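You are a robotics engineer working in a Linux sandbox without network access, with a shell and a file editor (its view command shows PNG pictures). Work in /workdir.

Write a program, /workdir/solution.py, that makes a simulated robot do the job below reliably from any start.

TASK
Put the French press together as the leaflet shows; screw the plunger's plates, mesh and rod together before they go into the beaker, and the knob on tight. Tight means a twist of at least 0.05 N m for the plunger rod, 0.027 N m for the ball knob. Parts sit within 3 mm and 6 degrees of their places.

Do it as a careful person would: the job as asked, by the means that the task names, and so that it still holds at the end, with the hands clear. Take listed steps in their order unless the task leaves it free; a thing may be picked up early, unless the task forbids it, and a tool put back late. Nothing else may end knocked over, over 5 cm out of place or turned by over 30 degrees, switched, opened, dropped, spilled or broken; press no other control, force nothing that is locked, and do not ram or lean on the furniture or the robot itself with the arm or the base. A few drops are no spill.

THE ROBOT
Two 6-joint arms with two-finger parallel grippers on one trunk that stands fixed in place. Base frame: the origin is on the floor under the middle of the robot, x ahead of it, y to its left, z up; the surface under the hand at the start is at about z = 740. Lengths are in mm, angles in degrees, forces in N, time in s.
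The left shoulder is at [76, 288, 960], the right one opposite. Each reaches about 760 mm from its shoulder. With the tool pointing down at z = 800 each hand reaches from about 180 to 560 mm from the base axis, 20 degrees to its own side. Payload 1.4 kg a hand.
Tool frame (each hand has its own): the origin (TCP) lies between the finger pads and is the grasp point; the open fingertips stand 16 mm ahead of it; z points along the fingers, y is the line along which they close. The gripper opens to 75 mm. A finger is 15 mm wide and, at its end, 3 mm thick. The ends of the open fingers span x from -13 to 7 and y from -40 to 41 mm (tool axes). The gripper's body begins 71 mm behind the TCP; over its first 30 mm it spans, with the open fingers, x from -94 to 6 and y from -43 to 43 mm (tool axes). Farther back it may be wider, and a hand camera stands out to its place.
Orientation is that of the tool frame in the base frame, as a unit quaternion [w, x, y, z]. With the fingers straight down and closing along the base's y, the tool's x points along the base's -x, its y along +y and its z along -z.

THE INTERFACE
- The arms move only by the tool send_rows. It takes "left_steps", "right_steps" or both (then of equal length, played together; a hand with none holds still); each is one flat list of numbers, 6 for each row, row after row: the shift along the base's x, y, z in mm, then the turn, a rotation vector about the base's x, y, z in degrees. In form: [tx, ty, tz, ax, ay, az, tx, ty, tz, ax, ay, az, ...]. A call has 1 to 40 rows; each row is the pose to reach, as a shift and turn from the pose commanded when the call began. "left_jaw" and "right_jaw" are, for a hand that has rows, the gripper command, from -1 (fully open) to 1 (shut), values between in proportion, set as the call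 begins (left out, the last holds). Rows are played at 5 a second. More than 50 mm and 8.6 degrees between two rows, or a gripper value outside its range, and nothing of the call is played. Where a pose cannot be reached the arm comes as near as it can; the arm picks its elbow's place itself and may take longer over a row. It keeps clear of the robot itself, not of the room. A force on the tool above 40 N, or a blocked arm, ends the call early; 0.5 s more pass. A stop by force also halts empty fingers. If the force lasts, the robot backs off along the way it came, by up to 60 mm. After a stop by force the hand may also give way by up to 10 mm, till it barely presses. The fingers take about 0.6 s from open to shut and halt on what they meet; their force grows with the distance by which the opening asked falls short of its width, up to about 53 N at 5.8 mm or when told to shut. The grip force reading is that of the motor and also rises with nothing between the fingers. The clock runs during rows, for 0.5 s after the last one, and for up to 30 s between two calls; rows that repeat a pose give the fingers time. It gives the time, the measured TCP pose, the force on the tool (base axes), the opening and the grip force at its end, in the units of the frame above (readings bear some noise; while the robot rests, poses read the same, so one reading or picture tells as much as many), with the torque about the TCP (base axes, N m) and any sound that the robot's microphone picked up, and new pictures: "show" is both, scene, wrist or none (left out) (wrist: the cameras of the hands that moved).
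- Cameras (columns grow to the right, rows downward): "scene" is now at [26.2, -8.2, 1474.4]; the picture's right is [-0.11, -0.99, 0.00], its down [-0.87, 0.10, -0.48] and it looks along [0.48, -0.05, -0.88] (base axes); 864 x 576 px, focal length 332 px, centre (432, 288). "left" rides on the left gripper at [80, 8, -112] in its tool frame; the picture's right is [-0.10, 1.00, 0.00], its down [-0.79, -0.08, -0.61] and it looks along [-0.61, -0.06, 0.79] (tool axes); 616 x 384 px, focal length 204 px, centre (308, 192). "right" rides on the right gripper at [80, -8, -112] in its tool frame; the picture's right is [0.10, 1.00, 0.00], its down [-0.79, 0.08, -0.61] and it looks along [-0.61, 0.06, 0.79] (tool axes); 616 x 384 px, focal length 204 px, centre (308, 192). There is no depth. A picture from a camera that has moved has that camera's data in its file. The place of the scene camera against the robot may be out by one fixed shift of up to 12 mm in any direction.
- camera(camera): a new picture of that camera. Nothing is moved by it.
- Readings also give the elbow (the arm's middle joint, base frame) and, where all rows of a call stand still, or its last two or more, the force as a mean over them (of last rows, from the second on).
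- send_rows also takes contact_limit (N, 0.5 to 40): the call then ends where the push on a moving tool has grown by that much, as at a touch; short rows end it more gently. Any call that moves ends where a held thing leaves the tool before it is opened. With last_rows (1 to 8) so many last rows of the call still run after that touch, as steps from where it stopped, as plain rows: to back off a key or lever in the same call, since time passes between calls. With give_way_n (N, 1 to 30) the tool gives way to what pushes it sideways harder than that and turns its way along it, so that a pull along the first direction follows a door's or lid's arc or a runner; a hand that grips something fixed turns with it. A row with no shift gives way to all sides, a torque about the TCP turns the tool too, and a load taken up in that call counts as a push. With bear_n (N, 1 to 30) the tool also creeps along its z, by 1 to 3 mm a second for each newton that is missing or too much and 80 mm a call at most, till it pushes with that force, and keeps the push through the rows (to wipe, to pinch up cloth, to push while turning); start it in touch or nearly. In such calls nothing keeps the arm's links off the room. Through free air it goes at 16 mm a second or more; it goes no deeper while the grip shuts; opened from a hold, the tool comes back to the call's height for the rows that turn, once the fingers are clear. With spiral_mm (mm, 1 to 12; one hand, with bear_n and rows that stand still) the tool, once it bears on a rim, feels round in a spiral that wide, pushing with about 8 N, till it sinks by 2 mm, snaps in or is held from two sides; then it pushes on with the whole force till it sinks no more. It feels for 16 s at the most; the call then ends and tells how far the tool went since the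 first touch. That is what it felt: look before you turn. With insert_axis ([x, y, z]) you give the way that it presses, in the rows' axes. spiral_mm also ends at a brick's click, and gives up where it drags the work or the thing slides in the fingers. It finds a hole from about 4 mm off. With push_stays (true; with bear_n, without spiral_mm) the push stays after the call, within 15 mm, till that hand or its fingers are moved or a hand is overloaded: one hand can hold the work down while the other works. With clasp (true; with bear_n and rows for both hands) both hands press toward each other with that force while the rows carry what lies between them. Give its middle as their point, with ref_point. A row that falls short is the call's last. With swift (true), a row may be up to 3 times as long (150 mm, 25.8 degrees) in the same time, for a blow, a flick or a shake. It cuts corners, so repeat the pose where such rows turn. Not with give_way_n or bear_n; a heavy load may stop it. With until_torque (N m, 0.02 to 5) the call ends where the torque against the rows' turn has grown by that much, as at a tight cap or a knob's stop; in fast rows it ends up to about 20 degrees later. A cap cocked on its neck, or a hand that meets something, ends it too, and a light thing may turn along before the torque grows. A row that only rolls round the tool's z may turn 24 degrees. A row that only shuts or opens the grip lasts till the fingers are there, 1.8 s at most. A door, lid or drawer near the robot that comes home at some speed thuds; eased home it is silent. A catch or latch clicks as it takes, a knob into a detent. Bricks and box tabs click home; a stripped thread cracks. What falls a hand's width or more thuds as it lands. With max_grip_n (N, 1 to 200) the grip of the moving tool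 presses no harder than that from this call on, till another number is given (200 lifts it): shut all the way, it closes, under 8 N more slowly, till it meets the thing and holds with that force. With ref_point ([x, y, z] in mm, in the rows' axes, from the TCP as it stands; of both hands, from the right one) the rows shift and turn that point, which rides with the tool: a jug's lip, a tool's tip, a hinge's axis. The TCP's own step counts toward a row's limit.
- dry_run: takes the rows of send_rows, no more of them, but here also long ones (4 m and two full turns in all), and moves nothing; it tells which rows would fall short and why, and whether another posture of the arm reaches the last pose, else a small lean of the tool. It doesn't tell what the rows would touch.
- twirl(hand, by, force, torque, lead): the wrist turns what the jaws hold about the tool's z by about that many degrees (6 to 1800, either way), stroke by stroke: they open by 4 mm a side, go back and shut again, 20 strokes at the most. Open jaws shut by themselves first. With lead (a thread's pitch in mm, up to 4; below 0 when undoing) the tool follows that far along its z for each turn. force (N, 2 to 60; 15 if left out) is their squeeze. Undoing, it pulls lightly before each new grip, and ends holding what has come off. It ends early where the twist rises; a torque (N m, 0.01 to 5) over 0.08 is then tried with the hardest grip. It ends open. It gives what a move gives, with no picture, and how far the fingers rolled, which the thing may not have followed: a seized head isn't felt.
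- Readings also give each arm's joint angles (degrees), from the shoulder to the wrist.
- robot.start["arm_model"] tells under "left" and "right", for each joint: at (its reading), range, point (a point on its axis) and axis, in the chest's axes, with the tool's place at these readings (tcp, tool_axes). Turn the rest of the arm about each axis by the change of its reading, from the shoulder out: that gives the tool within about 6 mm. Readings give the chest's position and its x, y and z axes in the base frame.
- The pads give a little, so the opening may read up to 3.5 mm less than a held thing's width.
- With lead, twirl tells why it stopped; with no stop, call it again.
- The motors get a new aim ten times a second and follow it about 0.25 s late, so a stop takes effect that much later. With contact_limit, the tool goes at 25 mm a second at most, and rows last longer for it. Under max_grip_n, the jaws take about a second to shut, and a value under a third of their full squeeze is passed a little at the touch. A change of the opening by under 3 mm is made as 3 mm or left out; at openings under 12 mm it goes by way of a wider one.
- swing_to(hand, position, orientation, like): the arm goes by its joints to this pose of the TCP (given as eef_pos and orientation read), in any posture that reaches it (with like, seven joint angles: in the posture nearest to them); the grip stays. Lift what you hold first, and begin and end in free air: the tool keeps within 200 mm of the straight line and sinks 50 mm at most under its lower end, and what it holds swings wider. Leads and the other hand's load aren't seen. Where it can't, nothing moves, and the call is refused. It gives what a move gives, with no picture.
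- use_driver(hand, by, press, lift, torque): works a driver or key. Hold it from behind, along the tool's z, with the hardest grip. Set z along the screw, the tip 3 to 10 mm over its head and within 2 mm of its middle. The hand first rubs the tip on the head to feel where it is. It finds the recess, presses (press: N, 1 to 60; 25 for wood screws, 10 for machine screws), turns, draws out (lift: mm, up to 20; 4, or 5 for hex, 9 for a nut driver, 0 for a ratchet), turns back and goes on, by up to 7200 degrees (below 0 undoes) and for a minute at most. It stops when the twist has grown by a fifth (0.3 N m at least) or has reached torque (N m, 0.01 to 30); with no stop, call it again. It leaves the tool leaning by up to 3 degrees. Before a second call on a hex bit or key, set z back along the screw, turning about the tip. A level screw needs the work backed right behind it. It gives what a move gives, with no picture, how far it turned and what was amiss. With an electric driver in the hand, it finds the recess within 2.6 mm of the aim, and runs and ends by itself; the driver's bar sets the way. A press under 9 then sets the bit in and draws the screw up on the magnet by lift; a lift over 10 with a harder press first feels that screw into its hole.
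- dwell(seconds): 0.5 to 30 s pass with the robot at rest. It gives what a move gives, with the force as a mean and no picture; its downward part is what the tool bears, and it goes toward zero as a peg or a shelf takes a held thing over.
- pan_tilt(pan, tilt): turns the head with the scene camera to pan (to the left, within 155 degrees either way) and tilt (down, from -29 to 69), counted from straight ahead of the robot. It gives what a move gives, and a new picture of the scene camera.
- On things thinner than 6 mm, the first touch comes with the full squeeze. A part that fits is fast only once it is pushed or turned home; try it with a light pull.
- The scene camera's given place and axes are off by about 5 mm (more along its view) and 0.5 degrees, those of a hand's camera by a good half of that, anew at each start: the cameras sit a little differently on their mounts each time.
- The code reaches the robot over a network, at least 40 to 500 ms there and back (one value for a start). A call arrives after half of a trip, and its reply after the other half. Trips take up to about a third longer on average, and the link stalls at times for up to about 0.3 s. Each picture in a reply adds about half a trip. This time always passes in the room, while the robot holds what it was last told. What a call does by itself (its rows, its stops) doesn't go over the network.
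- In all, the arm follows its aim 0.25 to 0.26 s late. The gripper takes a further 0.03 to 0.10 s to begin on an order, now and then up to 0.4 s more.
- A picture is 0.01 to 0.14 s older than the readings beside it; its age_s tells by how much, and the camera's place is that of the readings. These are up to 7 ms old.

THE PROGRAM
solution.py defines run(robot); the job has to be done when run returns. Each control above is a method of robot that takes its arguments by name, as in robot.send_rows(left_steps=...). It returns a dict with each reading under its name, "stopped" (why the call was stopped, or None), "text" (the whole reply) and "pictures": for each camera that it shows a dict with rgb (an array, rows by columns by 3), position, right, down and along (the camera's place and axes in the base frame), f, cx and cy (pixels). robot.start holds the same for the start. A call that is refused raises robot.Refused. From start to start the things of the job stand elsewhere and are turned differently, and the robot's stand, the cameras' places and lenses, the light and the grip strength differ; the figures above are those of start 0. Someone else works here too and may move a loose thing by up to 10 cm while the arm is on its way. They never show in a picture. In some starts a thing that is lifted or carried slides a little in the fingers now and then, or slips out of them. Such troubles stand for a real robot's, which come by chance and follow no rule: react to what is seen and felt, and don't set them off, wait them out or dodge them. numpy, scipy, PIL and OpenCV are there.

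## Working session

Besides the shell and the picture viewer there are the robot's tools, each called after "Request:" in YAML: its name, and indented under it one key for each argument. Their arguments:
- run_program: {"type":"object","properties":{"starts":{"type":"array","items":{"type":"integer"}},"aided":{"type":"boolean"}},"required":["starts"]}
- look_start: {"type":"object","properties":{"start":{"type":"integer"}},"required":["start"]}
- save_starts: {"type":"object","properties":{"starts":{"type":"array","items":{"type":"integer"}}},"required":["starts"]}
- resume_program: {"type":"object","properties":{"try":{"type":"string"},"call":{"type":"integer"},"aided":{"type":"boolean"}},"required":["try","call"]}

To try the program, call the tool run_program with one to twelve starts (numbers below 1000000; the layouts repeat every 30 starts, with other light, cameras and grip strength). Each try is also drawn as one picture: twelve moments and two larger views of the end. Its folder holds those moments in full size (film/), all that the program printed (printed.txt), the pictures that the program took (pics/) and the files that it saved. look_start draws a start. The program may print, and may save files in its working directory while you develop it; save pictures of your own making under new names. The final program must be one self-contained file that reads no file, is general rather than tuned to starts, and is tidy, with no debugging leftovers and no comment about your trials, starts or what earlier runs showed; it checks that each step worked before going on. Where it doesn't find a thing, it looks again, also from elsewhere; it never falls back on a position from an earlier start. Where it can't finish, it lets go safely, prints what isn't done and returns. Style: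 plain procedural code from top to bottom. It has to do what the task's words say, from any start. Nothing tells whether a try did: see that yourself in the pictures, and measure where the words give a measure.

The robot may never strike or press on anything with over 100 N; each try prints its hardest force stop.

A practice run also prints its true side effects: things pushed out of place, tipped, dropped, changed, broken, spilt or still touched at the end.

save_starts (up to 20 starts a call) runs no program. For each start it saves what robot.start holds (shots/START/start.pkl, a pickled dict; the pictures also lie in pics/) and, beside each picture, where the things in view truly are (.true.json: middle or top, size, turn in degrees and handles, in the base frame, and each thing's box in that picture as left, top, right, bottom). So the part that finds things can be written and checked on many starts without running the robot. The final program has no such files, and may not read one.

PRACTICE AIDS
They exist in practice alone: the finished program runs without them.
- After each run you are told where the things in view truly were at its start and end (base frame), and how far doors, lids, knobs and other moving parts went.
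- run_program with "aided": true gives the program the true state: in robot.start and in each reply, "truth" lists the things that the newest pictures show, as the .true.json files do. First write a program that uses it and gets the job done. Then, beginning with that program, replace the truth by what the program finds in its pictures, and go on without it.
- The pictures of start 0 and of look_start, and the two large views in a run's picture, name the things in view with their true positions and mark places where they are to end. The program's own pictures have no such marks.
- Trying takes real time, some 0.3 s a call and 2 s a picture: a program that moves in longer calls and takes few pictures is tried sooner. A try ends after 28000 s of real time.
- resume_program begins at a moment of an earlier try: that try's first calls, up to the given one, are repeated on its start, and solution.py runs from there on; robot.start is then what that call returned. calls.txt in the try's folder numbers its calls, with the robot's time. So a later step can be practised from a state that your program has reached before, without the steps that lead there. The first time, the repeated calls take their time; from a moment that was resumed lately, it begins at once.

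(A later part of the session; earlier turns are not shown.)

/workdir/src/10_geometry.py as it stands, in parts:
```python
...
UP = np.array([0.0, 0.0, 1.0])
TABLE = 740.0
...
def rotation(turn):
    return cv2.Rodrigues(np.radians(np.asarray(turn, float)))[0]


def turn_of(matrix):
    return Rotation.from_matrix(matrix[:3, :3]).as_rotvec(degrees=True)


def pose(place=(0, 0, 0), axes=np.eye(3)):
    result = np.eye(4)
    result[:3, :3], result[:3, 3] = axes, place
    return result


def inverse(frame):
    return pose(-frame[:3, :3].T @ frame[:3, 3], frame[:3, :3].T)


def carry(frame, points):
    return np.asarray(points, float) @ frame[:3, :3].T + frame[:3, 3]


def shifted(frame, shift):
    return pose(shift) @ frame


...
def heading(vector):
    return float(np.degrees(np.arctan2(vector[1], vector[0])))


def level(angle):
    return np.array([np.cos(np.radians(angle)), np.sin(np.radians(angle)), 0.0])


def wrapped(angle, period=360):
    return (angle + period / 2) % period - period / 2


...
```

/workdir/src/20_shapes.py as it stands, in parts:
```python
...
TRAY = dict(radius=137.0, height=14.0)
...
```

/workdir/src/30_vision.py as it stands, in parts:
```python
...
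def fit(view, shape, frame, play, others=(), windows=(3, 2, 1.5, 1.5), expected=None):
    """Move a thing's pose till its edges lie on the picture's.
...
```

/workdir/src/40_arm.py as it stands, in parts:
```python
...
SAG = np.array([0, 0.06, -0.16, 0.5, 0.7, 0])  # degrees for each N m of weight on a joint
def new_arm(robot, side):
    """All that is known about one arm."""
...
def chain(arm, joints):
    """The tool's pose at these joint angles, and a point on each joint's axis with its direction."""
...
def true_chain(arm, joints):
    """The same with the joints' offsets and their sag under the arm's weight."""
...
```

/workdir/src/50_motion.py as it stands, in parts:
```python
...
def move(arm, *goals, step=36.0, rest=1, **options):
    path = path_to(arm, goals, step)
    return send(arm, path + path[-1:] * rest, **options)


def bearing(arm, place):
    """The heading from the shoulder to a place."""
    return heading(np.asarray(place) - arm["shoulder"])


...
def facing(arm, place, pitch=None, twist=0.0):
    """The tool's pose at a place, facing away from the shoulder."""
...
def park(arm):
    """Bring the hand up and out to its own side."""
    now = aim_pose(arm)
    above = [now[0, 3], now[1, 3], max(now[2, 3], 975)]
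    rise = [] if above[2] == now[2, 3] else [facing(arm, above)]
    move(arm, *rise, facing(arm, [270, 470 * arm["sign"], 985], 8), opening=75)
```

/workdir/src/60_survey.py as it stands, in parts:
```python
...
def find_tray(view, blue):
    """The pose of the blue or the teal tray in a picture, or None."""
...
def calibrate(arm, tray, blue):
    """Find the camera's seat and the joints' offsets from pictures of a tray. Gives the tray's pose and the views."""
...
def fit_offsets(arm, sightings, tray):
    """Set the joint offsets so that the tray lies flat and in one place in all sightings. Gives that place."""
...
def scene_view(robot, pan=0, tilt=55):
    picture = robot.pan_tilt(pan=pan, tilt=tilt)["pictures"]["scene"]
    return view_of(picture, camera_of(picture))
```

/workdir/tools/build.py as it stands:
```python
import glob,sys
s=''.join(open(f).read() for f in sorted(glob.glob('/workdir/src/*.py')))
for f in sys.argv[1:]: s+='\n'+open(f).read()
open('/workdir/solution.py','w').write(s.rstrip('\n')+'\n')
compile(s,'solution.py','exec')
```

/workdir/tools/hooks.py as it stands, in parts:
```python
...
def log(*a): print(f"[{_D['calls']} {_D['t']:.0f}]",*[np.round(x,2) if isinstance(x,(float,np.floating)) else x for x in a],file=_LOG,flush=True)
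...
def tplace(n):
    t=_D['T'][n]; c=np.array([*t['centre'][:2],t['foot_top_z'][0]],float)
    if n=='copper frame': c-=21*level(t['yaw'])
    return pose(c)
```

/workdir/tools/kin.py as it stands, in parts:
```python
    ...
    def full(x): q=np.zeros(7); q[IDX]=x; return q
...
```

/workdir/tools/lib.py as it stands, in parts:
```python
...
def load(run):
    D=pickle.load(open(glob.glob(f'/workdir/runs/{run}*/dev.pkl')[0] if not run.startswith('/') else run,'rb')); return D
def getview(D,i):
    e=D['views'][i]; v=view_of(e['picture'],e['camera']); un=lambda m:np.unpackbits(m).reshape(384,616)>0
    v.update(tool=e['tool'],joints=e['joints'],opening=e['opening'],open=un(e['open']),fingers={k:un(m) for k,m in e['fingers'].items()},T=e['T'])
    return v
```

View /workdir/view/a.png

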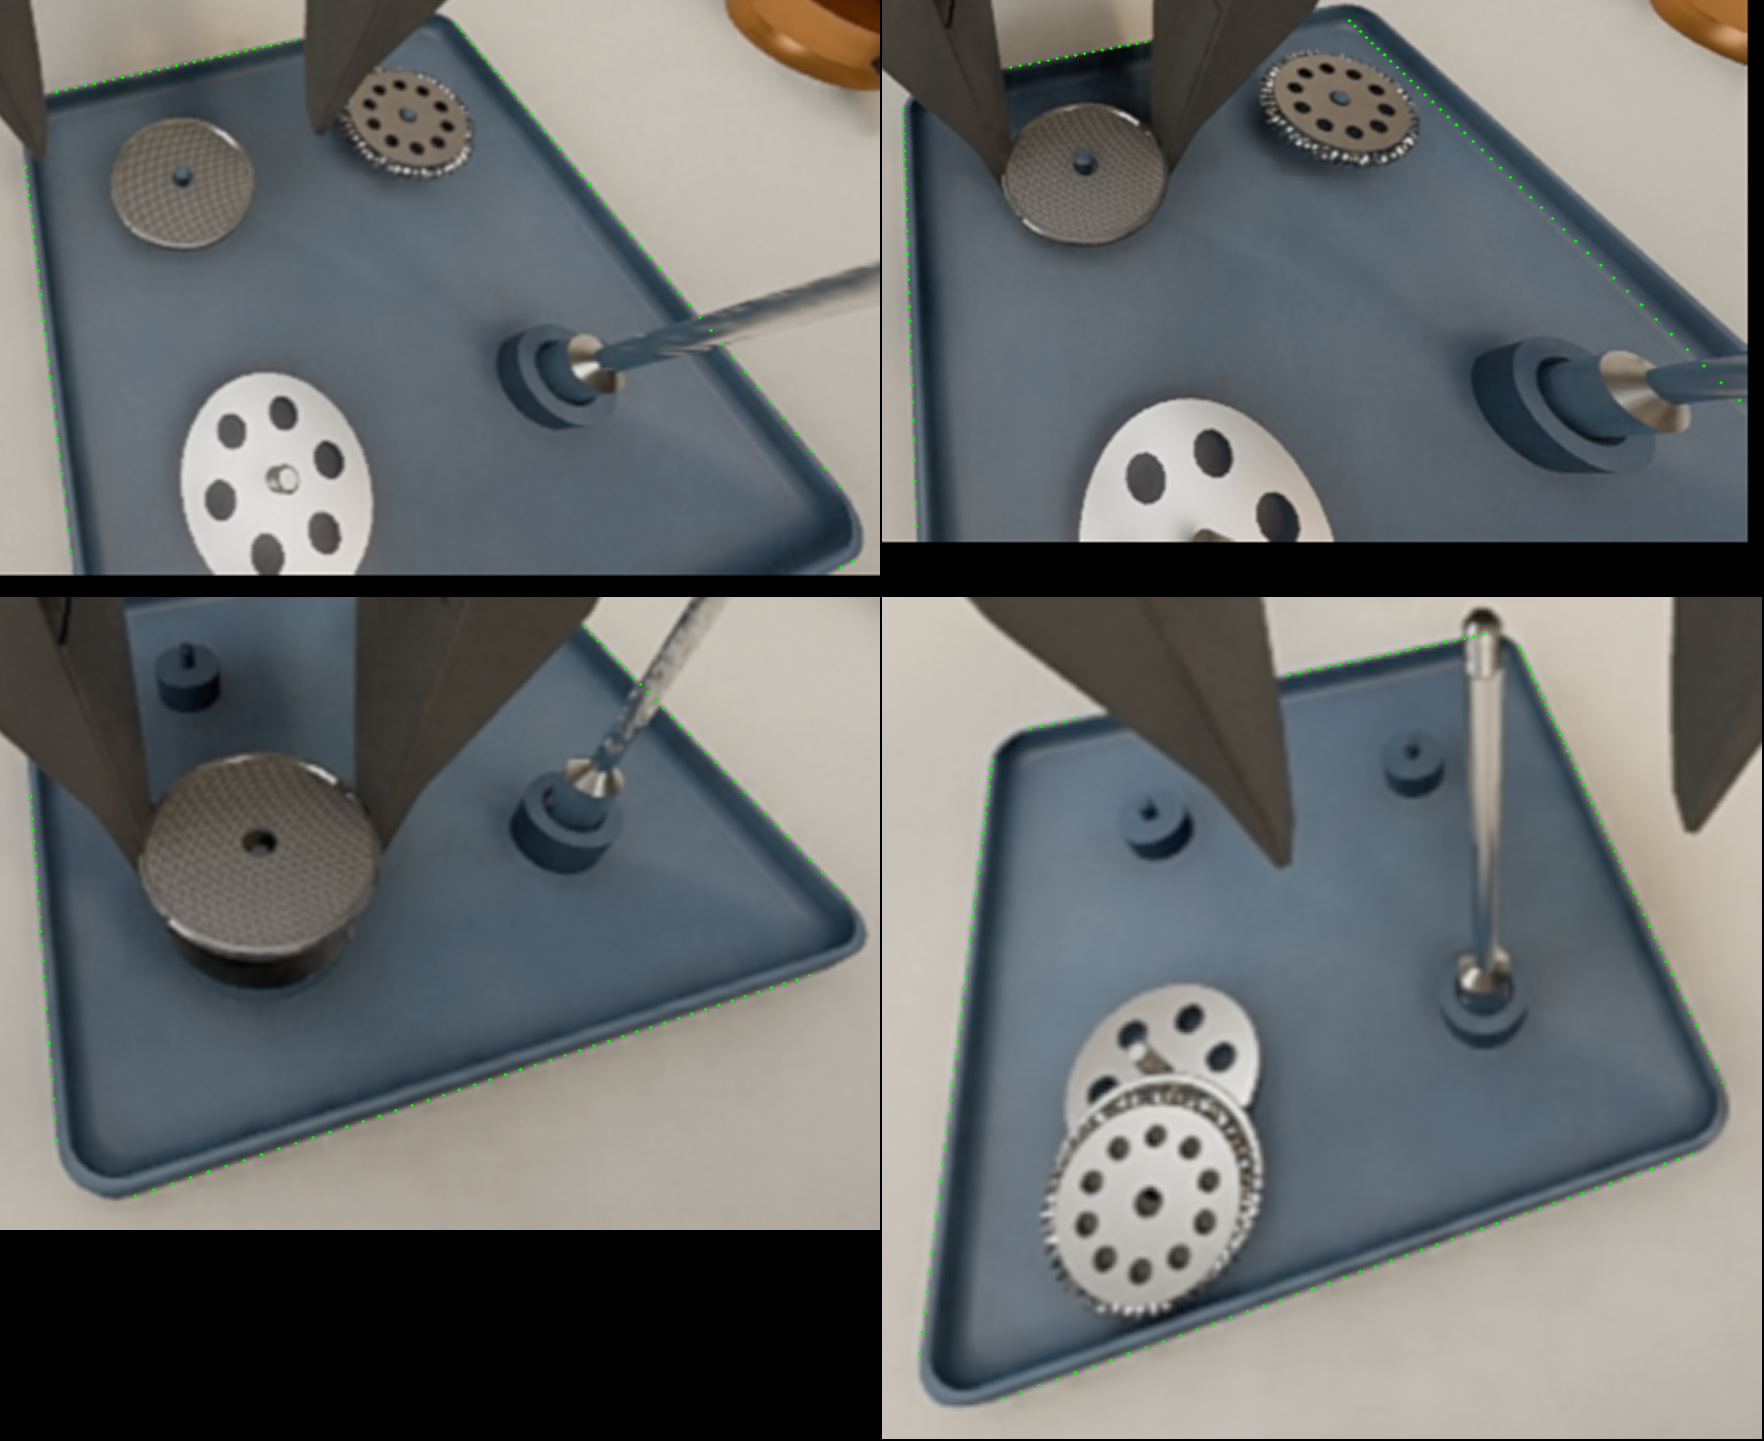

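```bash
cd /workdir; cat > /tmp/t2.py <<'E'
exec(open('/workdir/tools/lib.py').read())
class R: pass
r=R(); r.start=pickle.load(open('shots/25/start.pkl','rb')); arm=new_arm(r,'left')
D=load('009_start25'); tray=pose([408.24,197.17,740],rotation(UP*89.59))
S={}
for i in [1,3,5,6,11,12,13,14,15,16,17,20,21,22,25,26,27,28,30,31,33,36,38]:
    v=getview(D,i)
    f=find_tray(v,True) if i==1 else fit(v,TRAY,tray,[30,30,30,3,3,3],windows=(14,12,8,5,3,2,1.5))[0]
    S[i]=(v['joints'],inverse(v['camera'])@f)
cam=inverse(v['tool'])@v['camera']; arm['given_mount']=cam; arm['mount']=np.eye(4)
for use in ([1,3,5],[1,3,5,26],[1,3,5,6],[1,3,5,6,11],list(S)):
    t=fit_offsets(arm,[S[i] for i in use],tray); print(use,arm['offsets'],t[:3,3])
    E=[]
    for i,(j,s) in S.items():
        tool=true_chain(arm,j)[0]; f=tool@cam@s
        f=f@pose(axes=rotation(UP*90*round((heading(t[:2,0])-heading(f[:2,0]))/90)))
        E.append(np.r_[i,carry(t@inverse(f),tool[:3,3])-tool[:3,3],turn_of(t@inverse(f))])
    E=np.array(E); print('  z',E[:,3].round(1),'\n  rms',np.sqrt((E[:,1:]**2).mean(0)))
E
python3 /tmp/t2.py
```

```text
[1, 3, 5] [ 0.86 -4.6   4.47 -5.39  1.36 -0.47] [408.27 197.3  740.  ]
  z [  0.6  -0.6  -0.9  -9.8  -5.6  -5.7  -6.   -6.5  -5.7 -10.7 -11.2 -10.9  -5.3  -4.9  -4.4  -5.2  -5.9  -6.   -5.4  -2.4  -2.6  -1.5   1.1] 
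  rms [1.93 1.89 6.06 0.12 0.13 0.12]
[1, 3, 5, 26] [ 0.85 -4.19  4.27 -5.62  1.38 -0.41] [410.1  197.15 740.  ]
  z [ 1.6  0.7  0.4 -7.6 -3.9 -4.  -4.3 -4.8 -4.  -8.4 -8.8 -8.5 -3.7 -3.3 -2.9 -3.5 -4.1 -4.3 -3.7 -1.  -1.3 -0.2  1.9] 
  rms [1.62 1.82 4.52 0.12 0.12 0.12]
[1, 3, 5, 6] [ 0.82 -3.03  3.03 -5.52  1.31 -1.05] [415.17 194.66 740.  ]
  z [ 1.5  1.3  1.1 -4.3 -1.7 -1.5 -1.8 -2.2 -1.9 -4.7 -4.8 -4.7 -1.5 -1.1 -0.9 -1.7 -2.1 -2.2 -1.8  0.1 -0.2  0.7  1.6] 
  rms [1.44 1.14 2.38 0.13 0.14 0.12]
[1, 3, 5, 6, 11] [ 0.83 -3.13  3.23 -5.61  1.32 -1.03] [414.3  194.63 740.  ]
  z [ 1.9  1.6  1.4 -4.2 -1.5 -1.4 -1.7 -2.1 -1.7 -4.6 -4.8 -4.6 -1.3 -1.  -0.7 -1.5 -1.9 -2.  -1.6  0.4  0.1  1.   2.1] 
  rms [1.44 1.24 2.35 0.13 0.14 0.13]
[1, 3, 5, 6, 11, 12, 13, 14, 15, 16, 17, 20, 21, 22, 25, 26, 27, 28, 30, 31, 33, 36, 38] [ 0.83 -3.36  3.88 -6.06  1.38 -0.84] [412.84 195.95 740.  ]
  z [ 3.6  3.3  3.  -3.2 -0.5 -0.5 -0.8 -1.3 -0.6 -3.6 -3.9 -3.7 -0.3 -0.   0.3 -0.1 -0.6 -0.7 -0.2  1.9  1.6  2.5  3.7] 
  rms [1.53 1.22 2.25 0.12 0.12 0.11]
```

```bash
cd /workdir; cat >> /tmp/t2.py <<'E'
print('-----')
SAG0=SAG.copy()
def fit2(arm,sightings,tray,wt=8,sg=np.array([1e-3,.2,.2,.3,.3,1e-3]),link=1e-3):
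    def misses(values):
        global SAG
        arm["offsets"], result = values[:6], []; SAG=SAG0+values[9:15]
        for joints, seen in sightings:
            tool = true_chain(arm, joints)[0]
            seen = tool @ arm["mount"] @ arm["given_mount"] @ seen
            result += [(seen[:3, 3] - [*values[6:8], TABLE]) / 1, seen[:2, 2] / 0.004,
                       [wrapped(heading(seen[:2, 0]) - values[8], 90) / 0.3], (tool - chain(arm, joints)[0])[:3, 3] / wt]
        return np.concatenate(result + [values[:6] / 4,values[9:15]/sg])
    values = least_squares(misses, np.r_[arm["offsets"], tray[:2, 3], heading(tray[:2, 0]),np.zeros(6)], max_nfev=15).x
    misses(values)
    return pose([*values[6:8], TABLE], rotation(UP * values[8]))
for kw in (dict(wt=8),dict(wt=100),dict(wt=100,sg=np.full(6,1e-3))):
  for use in ([1,3,5,6],list(S)):
    t=fit2(arm,[S[i] for i in use],tray,**kw); print(kw,len(use),arm['offsets'],SAG,t[:3,3])
    E=[]
    for i,(j,s) in S.items():
        tool=true_chain(arm,j)[0]; f=tool@cam@s
        f=f@pose(axes=rotation(UP*90*round((heading(t[:2,0])-heading(f[:2,0]))/90)))
        E.append(np.r_[i,carry(t@inverse(f),tool[:3,3])-tool[:3,3],turn_of(t@inverse(f))])
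    E=np.array(E); print('  z',E[:,3].round(1),'\n  rms',np.sqrt((E[:,1:]**2).mean(0)))
E
python3 /tmp/t2.py | sed -n '/-----/,$p'
```

```text
-----
{'wt': 8} 4 [ 0.77 -3.61  2.17 -5.39  1.29 -0.74] [ 0.    0.18 -0.07  0.6   0.69  0.  ] [416.74 194.5  740.  ]
  z [ 0.2  0.7  0.5 -1.3 -1.  -0.8 -1.  -1.3 -1.3 -0.9 -0.7 -0.9 -0.9 -0.8 -0.6 -0.8 -1.  -1.2 -0.8 -0.  -0.4  0.3 -0.2] 
  rms [0.98 1.18 0.85 0.14 0.25 0.12]
{'wt': 8} 23 [ 0.86 -3.78  2.6  -5.7   1.38 -1.08] [-0.    0.18 -0.08  0.71  0.72  0.  ] [415.45 195.06 740.  ]
  z [ 1.2  1.7  1.5 -0.8 -0.5 -0.3 -0.6 -0.9 -0.7 -0.4 -0.3 -0.5 -0.3 -0.3 -0.1 -0.  -0.3 -0.5 -0.1  0.8  0.4  1.2  0.7] 
  rms [1.03 0.91 0.74 0.12 0.22 0.11]
{'wt': 100} 4 [ 0.12 -1.51  0.58 -4.94  1.3  -0.47] [-0.    0.09 -0.12  0.56  0.72  0.  ] [423.88 197.17 740.  ]
  z [-0.6  0.3  0.3 -0.5  0.2  0.7  0.5  0.5 -0.2 -0.2  0.1 -0.   0.3  0.7  0.6 -0.6 -0.5 -0.6 -0.5  0.  -0.3  0.3 -0.7] 
  rms [0.97 1.08 0.46 0.15 0.15 0.12]
{'wt': 100} 23 [ 0.49 -1.67  0.62 -5.06  1.39 -1.3 ] [-0.    0.09 -0.08  0.59  0.76  0.  ] [422.37 195.71 740.  ]
  z [-0.3  0.6  0.5 -0.6  0.1  0.6  0.4  0.3 -0.2 -0.4 -0.1 -0.2  0.3  0.6  0.5 -0.4 -0.4 -0.5 -0.4  0.2 -0.2  0.5 -0.5] 
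  rms [0.86 0.7  0.42 0.12 0.13 0.11]
{'wt': 100, 'sg': array([0., 0., 0., 0., 0., 0.])} 4 [ 0.12 -1.11  0.47 -4.88  1.3  -0.43] [ 0.    0.06 -0.16  0.5   0.7   0.  ] [424.78 196.98 740.  ]
  z [-0.7  0.3  0.3 -0.6  0.4  1.   0.8  0.8  0.  -0.4 -0.1 -0.2  0.6  1.   0.8 -0.6 -0.5 -0.5 -0.5  0.  -0.3  0.3 -0.6] 
  rms [0.99 1.1  0.57 0.15 0.14 0.12]
{'wt': 100, 'sg': array([0., 0., 0., 0., 0., 0.])} 23 [ 0.48 -1.26  0.68 -4.97  1.38 -1.26] [-0.    0.06 -0.16  0.5   0.7   0.  ] [423.17 195.48 740.  ]
  z [-0.5  0.5  0.3 -0.8  0.2  0.8  0.6  0.6 -0.1 -0.8 -0.4 -0.5  0.4  0.9  0.7 -0.6 -0.6 -0.6 -0.6  0.1 -0.3  0.4 -0.5] 
  rms [0.84 0.73 0.56 0.12 0.12 0.11]
```

```bash
cd /workdir; ls runs/00[5-7]*/ ; cat >> /tmp/t2.py <<'E'
print('=====')
SAG=SAG0.copy()
def fit3(arm,sightings,tray,sz=10,wt=8):
    def misses(values):
        arm["offsets"], result = values[:6], []; arm['chest']=shifted(C0,values[9:12])
        for joints, seen in sightings:
            tool = true_chain(arm, joints)[0]
            seen = tool @ arm["mount"] @ arm["given_mount"] @ seen
            result += [(seen[:3, 3] - [*values[6:8], TABLE]) / 1, seen[:2, 2] / 0.004,
                       [wrapped(heading(seen[:2, 0]) - values[8], 90) / 0.3], ((tool - chain(arm, joints)[0])[:3, 3]+values[9:12]) / wt]
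        return np.concatenate(result + [values[:6] / 4,values[9:12]/[100,100,sz]])
    values = least_squares(misses, np.r_[arm["offsets"], tray[:2, 3], heading(tray[:2, 0]),np.zeros(3)], max_nfev=15).x
    misses(values); print(values[9:12])
    return pose([*values[6:8], TABLE], rotation(UP * values[8]))
C0=arm['chest'].copy()
for kw in (dict(sz=.01),dict(sz=10)):
  for use in ([1,3,5],[1,3,5,26],[1,3,5,6],list(S)):
    t=fit3(arm,[S[i] for i in use],tray,**kw); print(kw,len(use),arm['offsets'],t[:3,3])
    E=[]
    for i,(j,s) in S.items():
        tool=true_chain(arm,j)[0]; f=tool@cam@s
        f=f@pose(axes=rotation(UP*90*round((heading(t[:2,0])-heading(f[:2,0]))/90)))
        E.append(np.r_[i,carry(t@inverse(f),tool[:3,3])-tool[:3,3],turn_of(t@inverse(f))])
    E=np.array(E); print('  z',E[:,3].round(1),'\n  rms',np.sqrt((E[:,1:]**2).mean(0)))
E
python3 /tmp/t2.py | sed -n '/=====/,$p'
```

```text
runs/005_start26/:
calls.txt
film
film.png
pics
printed.txt
solution.py

runs/006_start23/:
calls.txt
film
film.png
log.pkl
pics
printed.txt
solution.py

runs/006_start25/:
calls.txt
film
film.png
log.pkl
pics
printed.txt
solution.py

runs/006_start26/:
calls.txt
film
film.png
log.pkl
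pics
printed.txt
solution.py

runs/007_start26/:
calls.txt
film
film.png
log.pkl
pics
printed.txt
solution.py
=====
[-17.53   1.99  -0.  ]
{'sz': 0.01} 3 [ 0.22 -2.11  1.63 -5.04  1.37 -0.12] [402.89 200.3  740.  ]
  z [-0.4  0.  -0.2 -3.3 -1.4 -1.  -1.2 -1.4 -1.7 -3.4 -3.3 -3.3 -1.2 -0.7 -0.7 -2.  -2.1 -2.1 -1.9 -0.7 -1.  -0.2 -0.2] 
  rms [0.91 1.38 1.79 0.13 0.13 0.12]
[-20.17   1.57  -0.  ]
{'sz': 0.01} 4 [-0.04 -1.64  1.14 -5.04  1.36 -0.81] [402.44 200.25 740.  ]
  z [-0.3  0.4  0.3 -1.7 -0.3  0.1 -0.  -0.1 -0.7 -1.8 -1.6 -1.6 -0.1  0.3  0.2 -1.1 -1.1 -1.1 -1.  -0.1 -0.4  0.3 -0.2] 
  rms [0.82 0.95 0.86 0.12 0.12 0.12]
[-21.73   4.56  -0.  ]
{'sz': 0.01} 4 [ 0.6  -1.12  0.49 -4.89  1.3  -0.44] [402.13 198.5  740.  ]
  z [-0.7  0.3  0.3 -0.6  0.4  1.   0.8  0.8  0.  -0.5 -0.1 -0.2  0.5  1.   0.8 -0.6 -0.5 -0.5 -0.5  0.  -0.3  0.3 -0.6] 
  rms [0.99 1.1  0.56 0.15 0.14 0.12]
[-23.07  -0.2    0.  ]
{'sz': 0.01} 23 [-0.2  -1.27  0.69 -4.98  1.38 -1.26] [401.27 199.6  740.  ]
  z [-0.5  0.5  0.3 -0.9  0.2  0.8  0.6  0.6 -0.1 -0.8 -0.5 -0.5  0.4  0.9  0.7 -0.6 -0.6 -0.6 -0.6  0.1 -0.2  0.4 -0.5] 
  rms [0.84 0.73 0.56 0.12 0.12 0.11]
[-17.4    1.98  -3.07]
{'sz': 10} 3 [ 0.22 -2.2   1.03 -4.36  1.37 -0.11] [402.9 200.3 740. ]
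  z [-0.3  0.  -0.2 -3.3 -1.1 -0.6 -0.8 -0.8 -1.4 -3.6 -3.4 -3.3 -0.9 -0.2 -0.3 -2.1 -2.1 -2.1 -2.  -0.7 -1.  -0.2  0. ] 
  rms [1.34 1.46 1.76 0.13 0.13 0.12]
[-20.21   1.67  -2.84]
{'sz': 10} 4 [-0.03 -1.68  0.55 -4.41  1.36 -0.79] [402.45 200.26 740.  ]
  z [-0.2  0.4  0.3 -1.7  0.   0.6  0.4  0.4 -0.3 -1.8 -1.5 -1.5  0.2  0.8  0.6 -1.1 -1.1 -1.  -1.  -0.1 -0.3  0.4  0. ] 
  rms [1.16 0.9  0.88 0.12 0.12 0.12]
[-21.76   4.55  -0.24]
{'sz': 10} 4 [ 0.6  -1.12  0.44 -4.83  1.3  -0.44] [402.13 198.5  740.  ]
  z [-0.7  0.3  0.3 -0.6  0.4  1.   0.8  0.9  0.  -0.5 -0.1 -0.2  0.6  1.1  0.9 -0.6 -0.5 -0.5 -0.5  0.  -0.3  0.4 -0.6] 
  rms [0.98 1.09 0.58 0.15 0.14 0.12]
[-23.05  -0.18   0.11]
{'sz': 10} 23 [-0.19 -1.27  0.71 -5.    1.38 -1.25] [401.26 199.6  740.  ]
  z [-0.5  0.5  0.3 -0.9  0.2  0.8  0.6  0.6 -0.1 -0.8 -0.5 -0.5  0.4  0.8  0.7 -0.6 -0.6 -0.6 -0.6  0.1 -0.3  0.4 -0.5] 
  rms [0.84 0.73 0.55 0.12 0.12 0.11]
```

```bash
cd /workdir; ls tools; sed -n 1,60p tools/bundle.py; python3 - <<'E'
import pickle
for r in ('006_start23','007_start26'):
    L=pickle.load(open(f'/workdir/runs/{r}/log.pkl','rb')); print(type(L),len(L)); 
    x=L[5] if isinstance(L,list) else L
    print(x.keys() if hasattr(x,'keys') else [type(y) for y in x])
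E
cat runs/007_start26/calls.txt | cut -c1-100 | head -50
```

```text
build.py
bundle.py
dev.py
fingers.py
hooks.py
kin.py
lib.py
mont.py
rings.py
sag.py
sag2.py
show.py
side.py
tab.py
trayfit.py
import sys;sys.path.insert(0,'/workdir/tools')
from trayfit import *
C=pickle.load(open('/tmp/cal.pkl','rb'))
def prep(e):
    h=e['h'];r=e['r'];Q=r[h+'_orientation'];R=Rot.from_quat([Q[1],Q[2],Q[3],Q[0]]).as_matrix();p=np.array(r[h+'_eef_pos'])
    q,_=ik(h,p,R,e['q']); e['qq']=q
    a,B,pts=fk(h,q,True); e['tool']=(a,B)
    e['mount']=(R.T@(e['p']['position']-p),camR(e['p'])@R)
    m=AM[h]; ax=[];Rr=np.eye(3)
    for i in IDX:
        v=np.array(m['axis'][i]);v/=np.linalg.norm(v); ax.append(Rr@v); Rr=Rr@Rot.from_rotvec(v*np.radians(q[i]-m['at'][i])).as_matrix()
    com=[(2,1.3,(pts[1]+pts[2])/2),(3,0.9,(pts[2]+pts[3])/2),(4,0.45,pts[3]*.5+pts[4]*.5),(5,0.35,pts[5]),(6,0.8,a+B@[-35,0,-95])]
    e['tau']=np.array([sum(np.cross((c-pts[j])/1000,[0,0,-9.81*mm])@ax[j] for k,mm,c in com if k>j) for j in range(6)])
    e['W']=world(e['t']); e['E']=e['E'][::3]
    qc,_=ik(h,e['cmd'][0],e['cmd'][1],q); e['lag']=(qc-q)[IDX]
def campose(e,x,extra=None):
    q=e['qq'].copy(); q[IDX]+=x[:6]+np.r_[0,x[12]*e['tau'][1],x[13]*e['tau'][2],x[14]*e['tau'][3],x[15]*e['tau'][4],0]
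    if extra is not None: q[IDX]+=extra
    a,B=fk(e['h'],q)
    Rc=Rot.from_rotvec(x[9:12],degrees=True).as_matrix()@e['mount'][1]@B.T
    return dict(e['p'],position=a+B@(e['mount'][0]+x[6:9]),right=Rc[0],down=Rc[1],along=Rc[2])
def res(x,es):
    return np.concatenate([resid(np.zeros(6),campose(e,x),e['W'],e['E'],fs=1+x[16]/100) for e in es]+[x[6:9]/3,x[9:12]/.3,x[16:]*1,x[:6]*.1])
if __name__=='__main__':
  for run in C:
    for h in ('left','right'):
        es=[e for e in C[run] if e['h']==h]
        for e in es: prep(e)
        for mask in ([1]*12+[0]*5,[1]*16+[0],[1]*17):
            mask=np.array(mask); x=np.zeros(17)
            for sc in (8,2,.7):
                x=least_squares(lambda x:np.r_[res(x*mask,es),x*(1-mask)],x,loss='cauchy',f_scale=sc,max_nfev=12).x
            r=res(x,es); print(run[-2:],h[0],'q',x[:6],'m',x[6:9].round(1),x[9:12],'k',x[12:],'med %.2f'%np.median(abs(r)))
<class 'dict'> 3
dict_keys(['log', 'T', 'start'])
<class 'dict'> 3
dict_keys(['log', 'T', 'start'])
1 3.3 s send_rows
2 4.6 s send_rows
3 4.8 s camera
4 7.2 s send_rows
5 9.0 s send_rows
6 10.6 s send_rows
7 12.9 s send_rows
8 14.7 s send_rows
9 16.3 s send_rows
10 18.4 s send_rows
11 20.4 s send_rows
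12 22.3 s send_rows
13 24.0 s send_rows
14 25.7 s send_rows
15 27.9 s send_rows
16 31.0 s send_rows
17 33.1 s send_rows
18 35.0 s send_rows
19 37.1 s send_rows
20 38.9 s send_rows
21 40.8 s send_rows
22 43.0 s send_rows
23 44.9 s send_rows
24 46.6 s send_rows
25 49.0 s send_rows
26 51.1 s send_rows
27 52.9 s send_rows
28 55.0 s send_rows
29 57.2 s send_rows
30 59.4 s send_rows
31 61.4 s send_rows
32 63.2 s send_rows
33 64.9 s send_rows
34 66.7 s send_rows
35 69.2 s send_rows
36 71.1 s send_rows
37 72.9 s send_rows
38 75.4 s send_rows
```

```bash
cd /workdir; cat > exp/e3.py <<'E'
def run(robot):
    left,right=new_arm(robot,'left'),new_arm(robot,'right')
    park(left); park(right)
    v=scene_view(robot); _D['scene']=dict(picture=robot.camera(camera='scene')['pictures']['scene'],T=dict(_D['T']))
    _D['start']={k:v for k,v in robot.start.items()}
    _D['tags']={}; _D['mount']={}
    for arm,blue in ((right,False),(left,True)):
        tray=find_tray(v,blue); n0=len(_D['views'])
        tray,views=calibrate(arm,tray,blue); _D['mount'][arm['side']]=arm['mount']
        for w in views: _D['tags'][w['id']]='cal'
        def go(tag,place,twist=0,pitch=None):
            try: w=move(arm,facing(arm,place,pitch,twist),rest=2,look=True)['view']; _D['tags'][w['id']]=tag
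            except Trouble as e: log(e)
        b=level(bearing(arm,tray[:3,3]))
        go('far',tray[:3,3]+25*b+UP*215)
        go('near',tray[:3,3]-140*b+UP*215); go('low',tray[:3,3]-140*b+UP*125)
        go('near',tray[:3,3]-140*b+UP*215)
        for n,h in ((('mesh disc',70),('spring plate',70),('bottom plate',70)) if blue else (('strainer collar',85),('ball knob',80),('copper lid',80))):
            p=tplace(n)[:3,3]; move(arm,facing(arm,[p[0],p[1],950]))
            if n=='copper lid': h=150
            go(n,p+UP*h); move(arm,facing(arm,[p[0],p[1],950]))
        go('spot',[340,-50,960]); go('spot2',[340,-50,960],40*arm['sign'])
        p=tplace('copper frame')[:3,3]; go('frame',p+UP*210-60*level(bearing(arm,p)))
        park(arm)
E
python3 tools/build.py exp/e3.py tools/hooks.py
```

```text
(no output)
```

Request:
run_program:
  starts: [25,11,18,22,9,12]
  aided: true

```text
start 25: the program ran to its end; ended at 109 s after 44 calls; force stops 0; side effects: none; picture: runs/010_start25/film.png
truly, at the start (base frame, mm): copper frame middle [427.0, -74.0, 789.0], turned 151.0 degrees; glass beaker middle [463.0, -334.0, 806.0], turned -90.0 degrees; bottom plate middle [355.0, 240.0, 759.0], turned -90.0 degrees; mesh disc middle [445.0, 240.0, 757.0], turned -90.0 degrees; spring plate middle [445.0, 150.0, 759.0], turned -90.0 degrees; strainer collar middle [463.0, -238.0, 756.0], turned -90.0 degrees; copper lid middle [367.0, -334.0, 757.0], turned -90.0 degrees; plunger rod middle [355.0, 150.0, 821.0], turned -90.0 degrees; ball knob middle [367.0, -238.0, 757.0], turned -90.0 degrees; teal tray middle [415.0, -286.0, 747.0], turned -90.0 degrees; blue tray middle [400.0, 195.0, 752.0], turned -90.0 degrees; leaflet middle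 [646.0, -67.0, 873.0], turned -92.0 degrees
truly, at the end (base frame, mm): copper frame middle [427.0, -74.0, 789.0], turned 151.0 degrees; glass beaker middle [463.0, -334.0, 806.0], turned -90.0 degrees; bottom plate middle [355.0, 240.0, 759.0], turned -90.0 degrees; mesh disc middle [445.0, 240.0, 757.0], turned -90.0 degrees; spring plate middle [445.0, 150.0, 759.0], turned -90.0 degrees; strainer collar middle [463.0, -238.0, 756.0], turned -90.0 degrees; copper lid middle [367.0, -334.0, 757.0], turned -90.0 degrees; plunger rod middle [355.0, 150.0, 821.0], turned -90.0 degrees; ball knob middle [367.0, -238.0, 757.0], turned -90.0 degrees; red napkin middle [361.0, -626.0, 756.0], its own corners [[326.0, -599.0, 741.0], [373.0, -547.0, 752.0], [459.0, -594.0, 766.0], [299.0, -721.0, 741.0]], 32% lying open; teal tray middle [415.0, -286.0, 747.0], turned -90.0 degrees; blue tray middle [400.0, 195.0, 752.0], turned -90.0 degrees

start 11: the program ran to its end; ended at 107 s after 44 calls; force stops 0; side effects: none; picture: runs/010_start11/film.png
truly, at the start (base frame, mm): copper frame middle [606.0, -9.0, 789.0], turned -118.0 degrees; glass beaker middle [598.0, -303.0, 806.0], turned -90.0 degrees; bottom plate middle [492.0, 289.0, 759.0], turned -88.0 degrees; mesh disc middle [582.0, 291.0, 757.0], turned -88.0 degrees; spring plate middle [585.0, 201.0, 759.0], turned -88.0 degrees; strainer collar middle [598.0, -207.0, 756.0], turned -90.0 degrees; copper lid middle [502.0, -303.0, 757.0], turned -90.0 degrees; plunger rod middle [495.0, 199.0, 821.0], turned -88.0 degrees; ball knob middle [502.0, -207.0, 757.0], turned -90.0 degrees; red napkin middle [511.0, -576.0, 756.0], its own corners [[476.0, -549.0, 741.0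], [523.0, -497.0, 752.0], [609.0, -544.0, 766.0], [449.0, -671.0, 741.0]], 32% lying open; teal tray middle [550.0, -255.0, 747.0], turned -90.0 degrees; blue tray middle [538.0, 245.0, 752.0], turned -88.0 degrees
truly, at the end (base frame, mm): copper frame middle [606.0, -9.0, 789.0], turned -118.0 degrees; glass beaker middle [598.0, -303.0, 806.0], turned -90.0 degrees; bottom plate middle [492.0, 289.0, 759.0], turned -88.0 degrees; mesh disc middle [582.0, 291.0, 757.0], turned -88.0 degrees; spring plate middle [585.0, 201.0, 759.0], turned -88.0 degrees; strainer collar middle [598.0, -207.0, 756.0], turned -90.0 degrees; copper lid middle [502.0, -303.0, 757.0], turned -90.0 degrees; plunger rod middle [495.0, 199.0, 821.0], turned -88.0 degrees; ball knob middle [502.0, -207.0, 757.0], turned -90.0 degrees; red napkin middle [511.0, -576.0, 756.0], its own corners [[476.0, -549.0, 741.0], [523.0, -497.0, 752.0], [609.0, -544.0, 766.0], [449.0, -671.0, 741.0]], 32% lying open; teal tray middle [550.0, -255.0, 747.0], turned -90.0 degrees; blue tray middle [538.0, 245.0, 752.0], turned -88.0 degrees

start 18: the program ran to its end; ended at 102 s after 44 calls; force stops 0; side effects: none; picture: runs/010_start18/film.png
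truly, at the start (base frame, mm): copper frame middle [521.0, -35.0, 789.0], turned -149.0 degrees; glass beaker middle [491.0, -360.0, 806.0], turned -97.0 degrees; bottom plate middle [405.0, 240.0, 759.0], turned -90.0 degrees; mesh disc middle [495.0, 240.0, 757.0], turned -90.0 degrees; spring plate middle [495.0, 150.0, 759.0], turned -90.0 degrees; strainer collar middle [502.0, -265.0, 756.0], turned -97.0 degrees; copper lid middle [395.0, -349.0, 757.0], turned -97.0 degrees; plunger rod middle [405.0, 150.0, 821.0], turned -90.0 degrees; ball knob middle [406.0, -253.0, 757.0], turned -97.0 degrees; red napkin middle [411.0, -626.0, 756.0], its own corners [[376.0, -599.0, 741.0], [423.0, -547.0, 752.0], [509.0, -594.0, 766.0], [349.0, -721.0, 741.0]], 32% lying open; teal tray middle [448.0, -307.0, 747.0], turned -97.0 degrees; blue tray middle [450.0, 195.0, 752.0], turned -90.0 degrees
truly, at the end (base frame, mm): copper frame middle [521.0, -35.0, 789.0], turned -149.0 degrees; glass beaker middle [491.0, -360.0, 806.0], turned -97.0 degrees; bottom plate middle [405.0, 240.0, 759.0], turned -90.0 degrees; mesh disc middle [495.0, 240.0, 757.0], turned -90.0 degrees; spring plate middle [495.0, 150.0, 759.0], turned -90.0 degrees; strainer collar middle [502.0, -265.0, 756.0], turned -97.0 degrees; copper lid middle [395.0, -349.0, 757.0], turned -97.0 degrees; plunger rod middle [405.0, 150.0, 821.0], turned -90.0 degrees; ball knob middle [406.0, -253.0, 757.0], turned -97.0 degrees; red napkin middle [411.0, -626.0, 756.0], its own corners [[376.0, -599.0, 741.0], [423.0, -547.0, 752.0], [509.0, -594.0, 766.0], [349.0, -721.0, 741.0]], 32% lying open; teal tray middle [448.0, -307.0, 747.0], turned -97.0 degrees; blue tray middle [450.0, 195.0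, 752.0], turned -90.0 degrees

start 22: the program ran to its end; ended at 94 s after 44 calls; force stops 0; side effects: none; picture: runs/010_start22/film.png
truly, at the start (base frame, mm): copper frame middle [384.0, -141.0, 789.0], turned 159.0 degrees; glass beaker middle [426.0, -401.0, 806.0], turned -83.0 degrees; bottom plate middle [355.0, 190.0, 759.0], turned -90.0 degrees; mesh disc middle [445.0, 190.0, 757.0], turned -90.0 degrees; spring plate middle [445.0, 100.0, 759.0], turned -90.0 degrees; strainer collar middle [414.0, -305.0, 756.0], turned -83.0 degrees; copper lid middle [330.0, -412.0, 757.0], turned -83.0 degrees; plunger rod middle [355.0, 100.0, 821.0], turned -90.0 degrees; ball knob middle [319.0, -317.0, 757.0], turned -83.0 degrees; teal tray middle [372.0, -359.0, 747.0], turned -83.0 degrees; blue tray middle [400.0, 145.0, 752.0], turned -90.0 degrees
truly, at the end (base frame, mm): copper frame middle [384.0, -141.0, 789.0], turned 159.0 degrees; glass beaker middle [426.0, -401.0, 806.0], turned -83.0 degrees; bottom plate middle [355.0, 190.0, 759.0], turned -90.0 degrees; mesh disc middle [445.0, 190.0, 757.0], turned -90.0 degrees; spring plate middle [445.0, 100.0, 759.0], turned -90.0 degrees; strainer collar middle [414.0, -305.0, 756.0], turned -83.0 degrees; copper lid middle [330.0, -412.0, 757.0], turned -83.0 degrees; plunger rod middle [355.0, 100.0, 821.0], turned -90.0 degrees; ball knob middle [319.0, -317.0, 757.0], turned -83.0 degrees; teal tray middle [372.0, -359.0, 747.0], turned -83.0 degrees; red napkin middle [361.0, -676.0, 756.0], its own corners [[326.0, -649.0, 741.0], [373.0, -597.0, 752.0], [459.0, -645.0, 766.0], [299.0, -772.0, 741.0]], 32% lying open; blue tray middle [400.0, 145.0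, 752.0], turned -90.0 degrees

start 9: the program ran to its end; ended at 92 s after 44 calls; force stops 0; side effects: none; picture: runs/010_start9/film.png
truly, at the start (base frame, mm): copper frame middle [513.0, -117.0, 789.0], turned -140.0 degrees; glass beaker middle [435.0, -425.0, 806.0], turned -121.0 degrees; bottom plate middle [412.0, 187.0, 759.0], turned -87.0 degrees; mesh disc middle [502.0, 191.0, 757.0], turned -87.0 degrees; spring plate middle [506.0, 101.0, 759.0], turned -87.0 degrees; strainer collar middle [484.0, -342.0, 756.0], turned -121.0 degrees; copper lid middle [353.0, -375.0, 757.0], turned -121.0 degrees; plunger rod middle [416.0, 97.0, 821.0], turned -87.0 degrees; ball knob middle [402.0, -293.0, 757.0], turned -121.0 degrees; blue tray middle [459.0, 144.0, 752.0], turned -87.0 degrees; teal tray middle [418.0, -359.0, 747.0], turned -121.0 degrees
truly, at the end (base frame, mm): copper frame middle [513.0, -117.0, 789.0], turned -140.0 degrees; glass beaker middle [435.0, -425.0, 806.0], turned -121.0 degrees; bottom plate middle [412.0, 187.0, 759.0], turned -87.0 degrees; mesh disc middle [502.0, 191.0, 757.0], turned -87.0 degrees; spring plate middle [506.0, 101.0, 759.0], turned -87.0 degrees; strainer collar middle [484.0, -342.0, 756.0], turned -121.0 degrees; copper lid middle [353.0, -375.0, 757.0], turned -121.0 degrees; plunger rod middle [416.0, 97.0, 821.0], turned -87.0 degrees; ball knob middle [402.0, -293.0, 757.0], turned -121.0 degrees; teal tray middle [418.0, -359.0, 747.0], turned -121.0 degrees; red napkin middle [411.0, -676.0, 756.0], its own corners [[376.0, -649.0, 741.0], [423.0, -597.0, 752.0], [509.0, -645.0, 766.0], [349.0, -772.0, 741.0]], 32% lying open; blue tray middle [459.0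, 144.0, 752.0], turned -87.0 degrees

start 12: the program ran to its end; ended at 93 s after 44 calls; force stops 0; side effects: none; picture: runs/010_start12/film.png
truly, at the start (base frame, mm): copper frame middle [477.0, -176.0, 789.0], turned -55.0 degrees; glass beaker middle [442.0, -436.0, 806.0], turned -89.0 degrees; bottom plate middle [405.0, 140.0, 759.0], turned -90.0 degrees; mesh disc middle [495.0, 140.0, 757.0], turned -90.0 degrees; spring plate middle [495.0, 50.0, 759.0], turned -90.0 degrees; strainer collar middle [440.0, -340.0, 756.0], turned -89.0 degrees; copper lid middle [346.0, -438.0, 757.0], turned -89.0 degrees; plunger rod middle [405.0, 50.0, 821.0], turned -90.0 degrees; ball knob middle [344.0, -342.0, 757.0], turned -89.0 degrees; teal tray middle [393.0, -389.0, 747.0], turned -89.0 degrees; blue tray middle [450.0, 95.0, 752.0], turned -90.0 degrees
truly, at the end (base frame, mm): copper frame middle [477.0, -176.0, 789.0], turned -55.0 degrees; glass beaker middle [442.0, -436.0, 806.0], turned -89.0 degrees; bottom plate middle [405.0, 140.0, 759.0], turned -90.0 degrees; mesh disc middle [495.0, 140.0, 757.0], turned -90.0 degrees; spring plate middle [495.0, 50.0, 759.0], turned -90.0 degrees; strainer collar middle [440.0, -340.0, 756.0], turned -89.0 degrees; copper lid middle [346.0, -438.0, 757.0], turned -89.0 degrees; plunger rod middle [405.0, 50.0, 821.0], turned -90.0 degrees; ball knob middle [344.0, -342.0, 757.0], turned -89.0 degrees; teal tray middle [393.0, -389.0, 747.0], turned -89.0 degrees; red napkin middle [411.0, -726.0, 756.0], its own corners [[376.0, -699.0, 741.0], [423.0, -647.0, 752.0], [509.0, -695.0, 766.0], [349.0, -822.0, 741.0]], 32% lying open
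```

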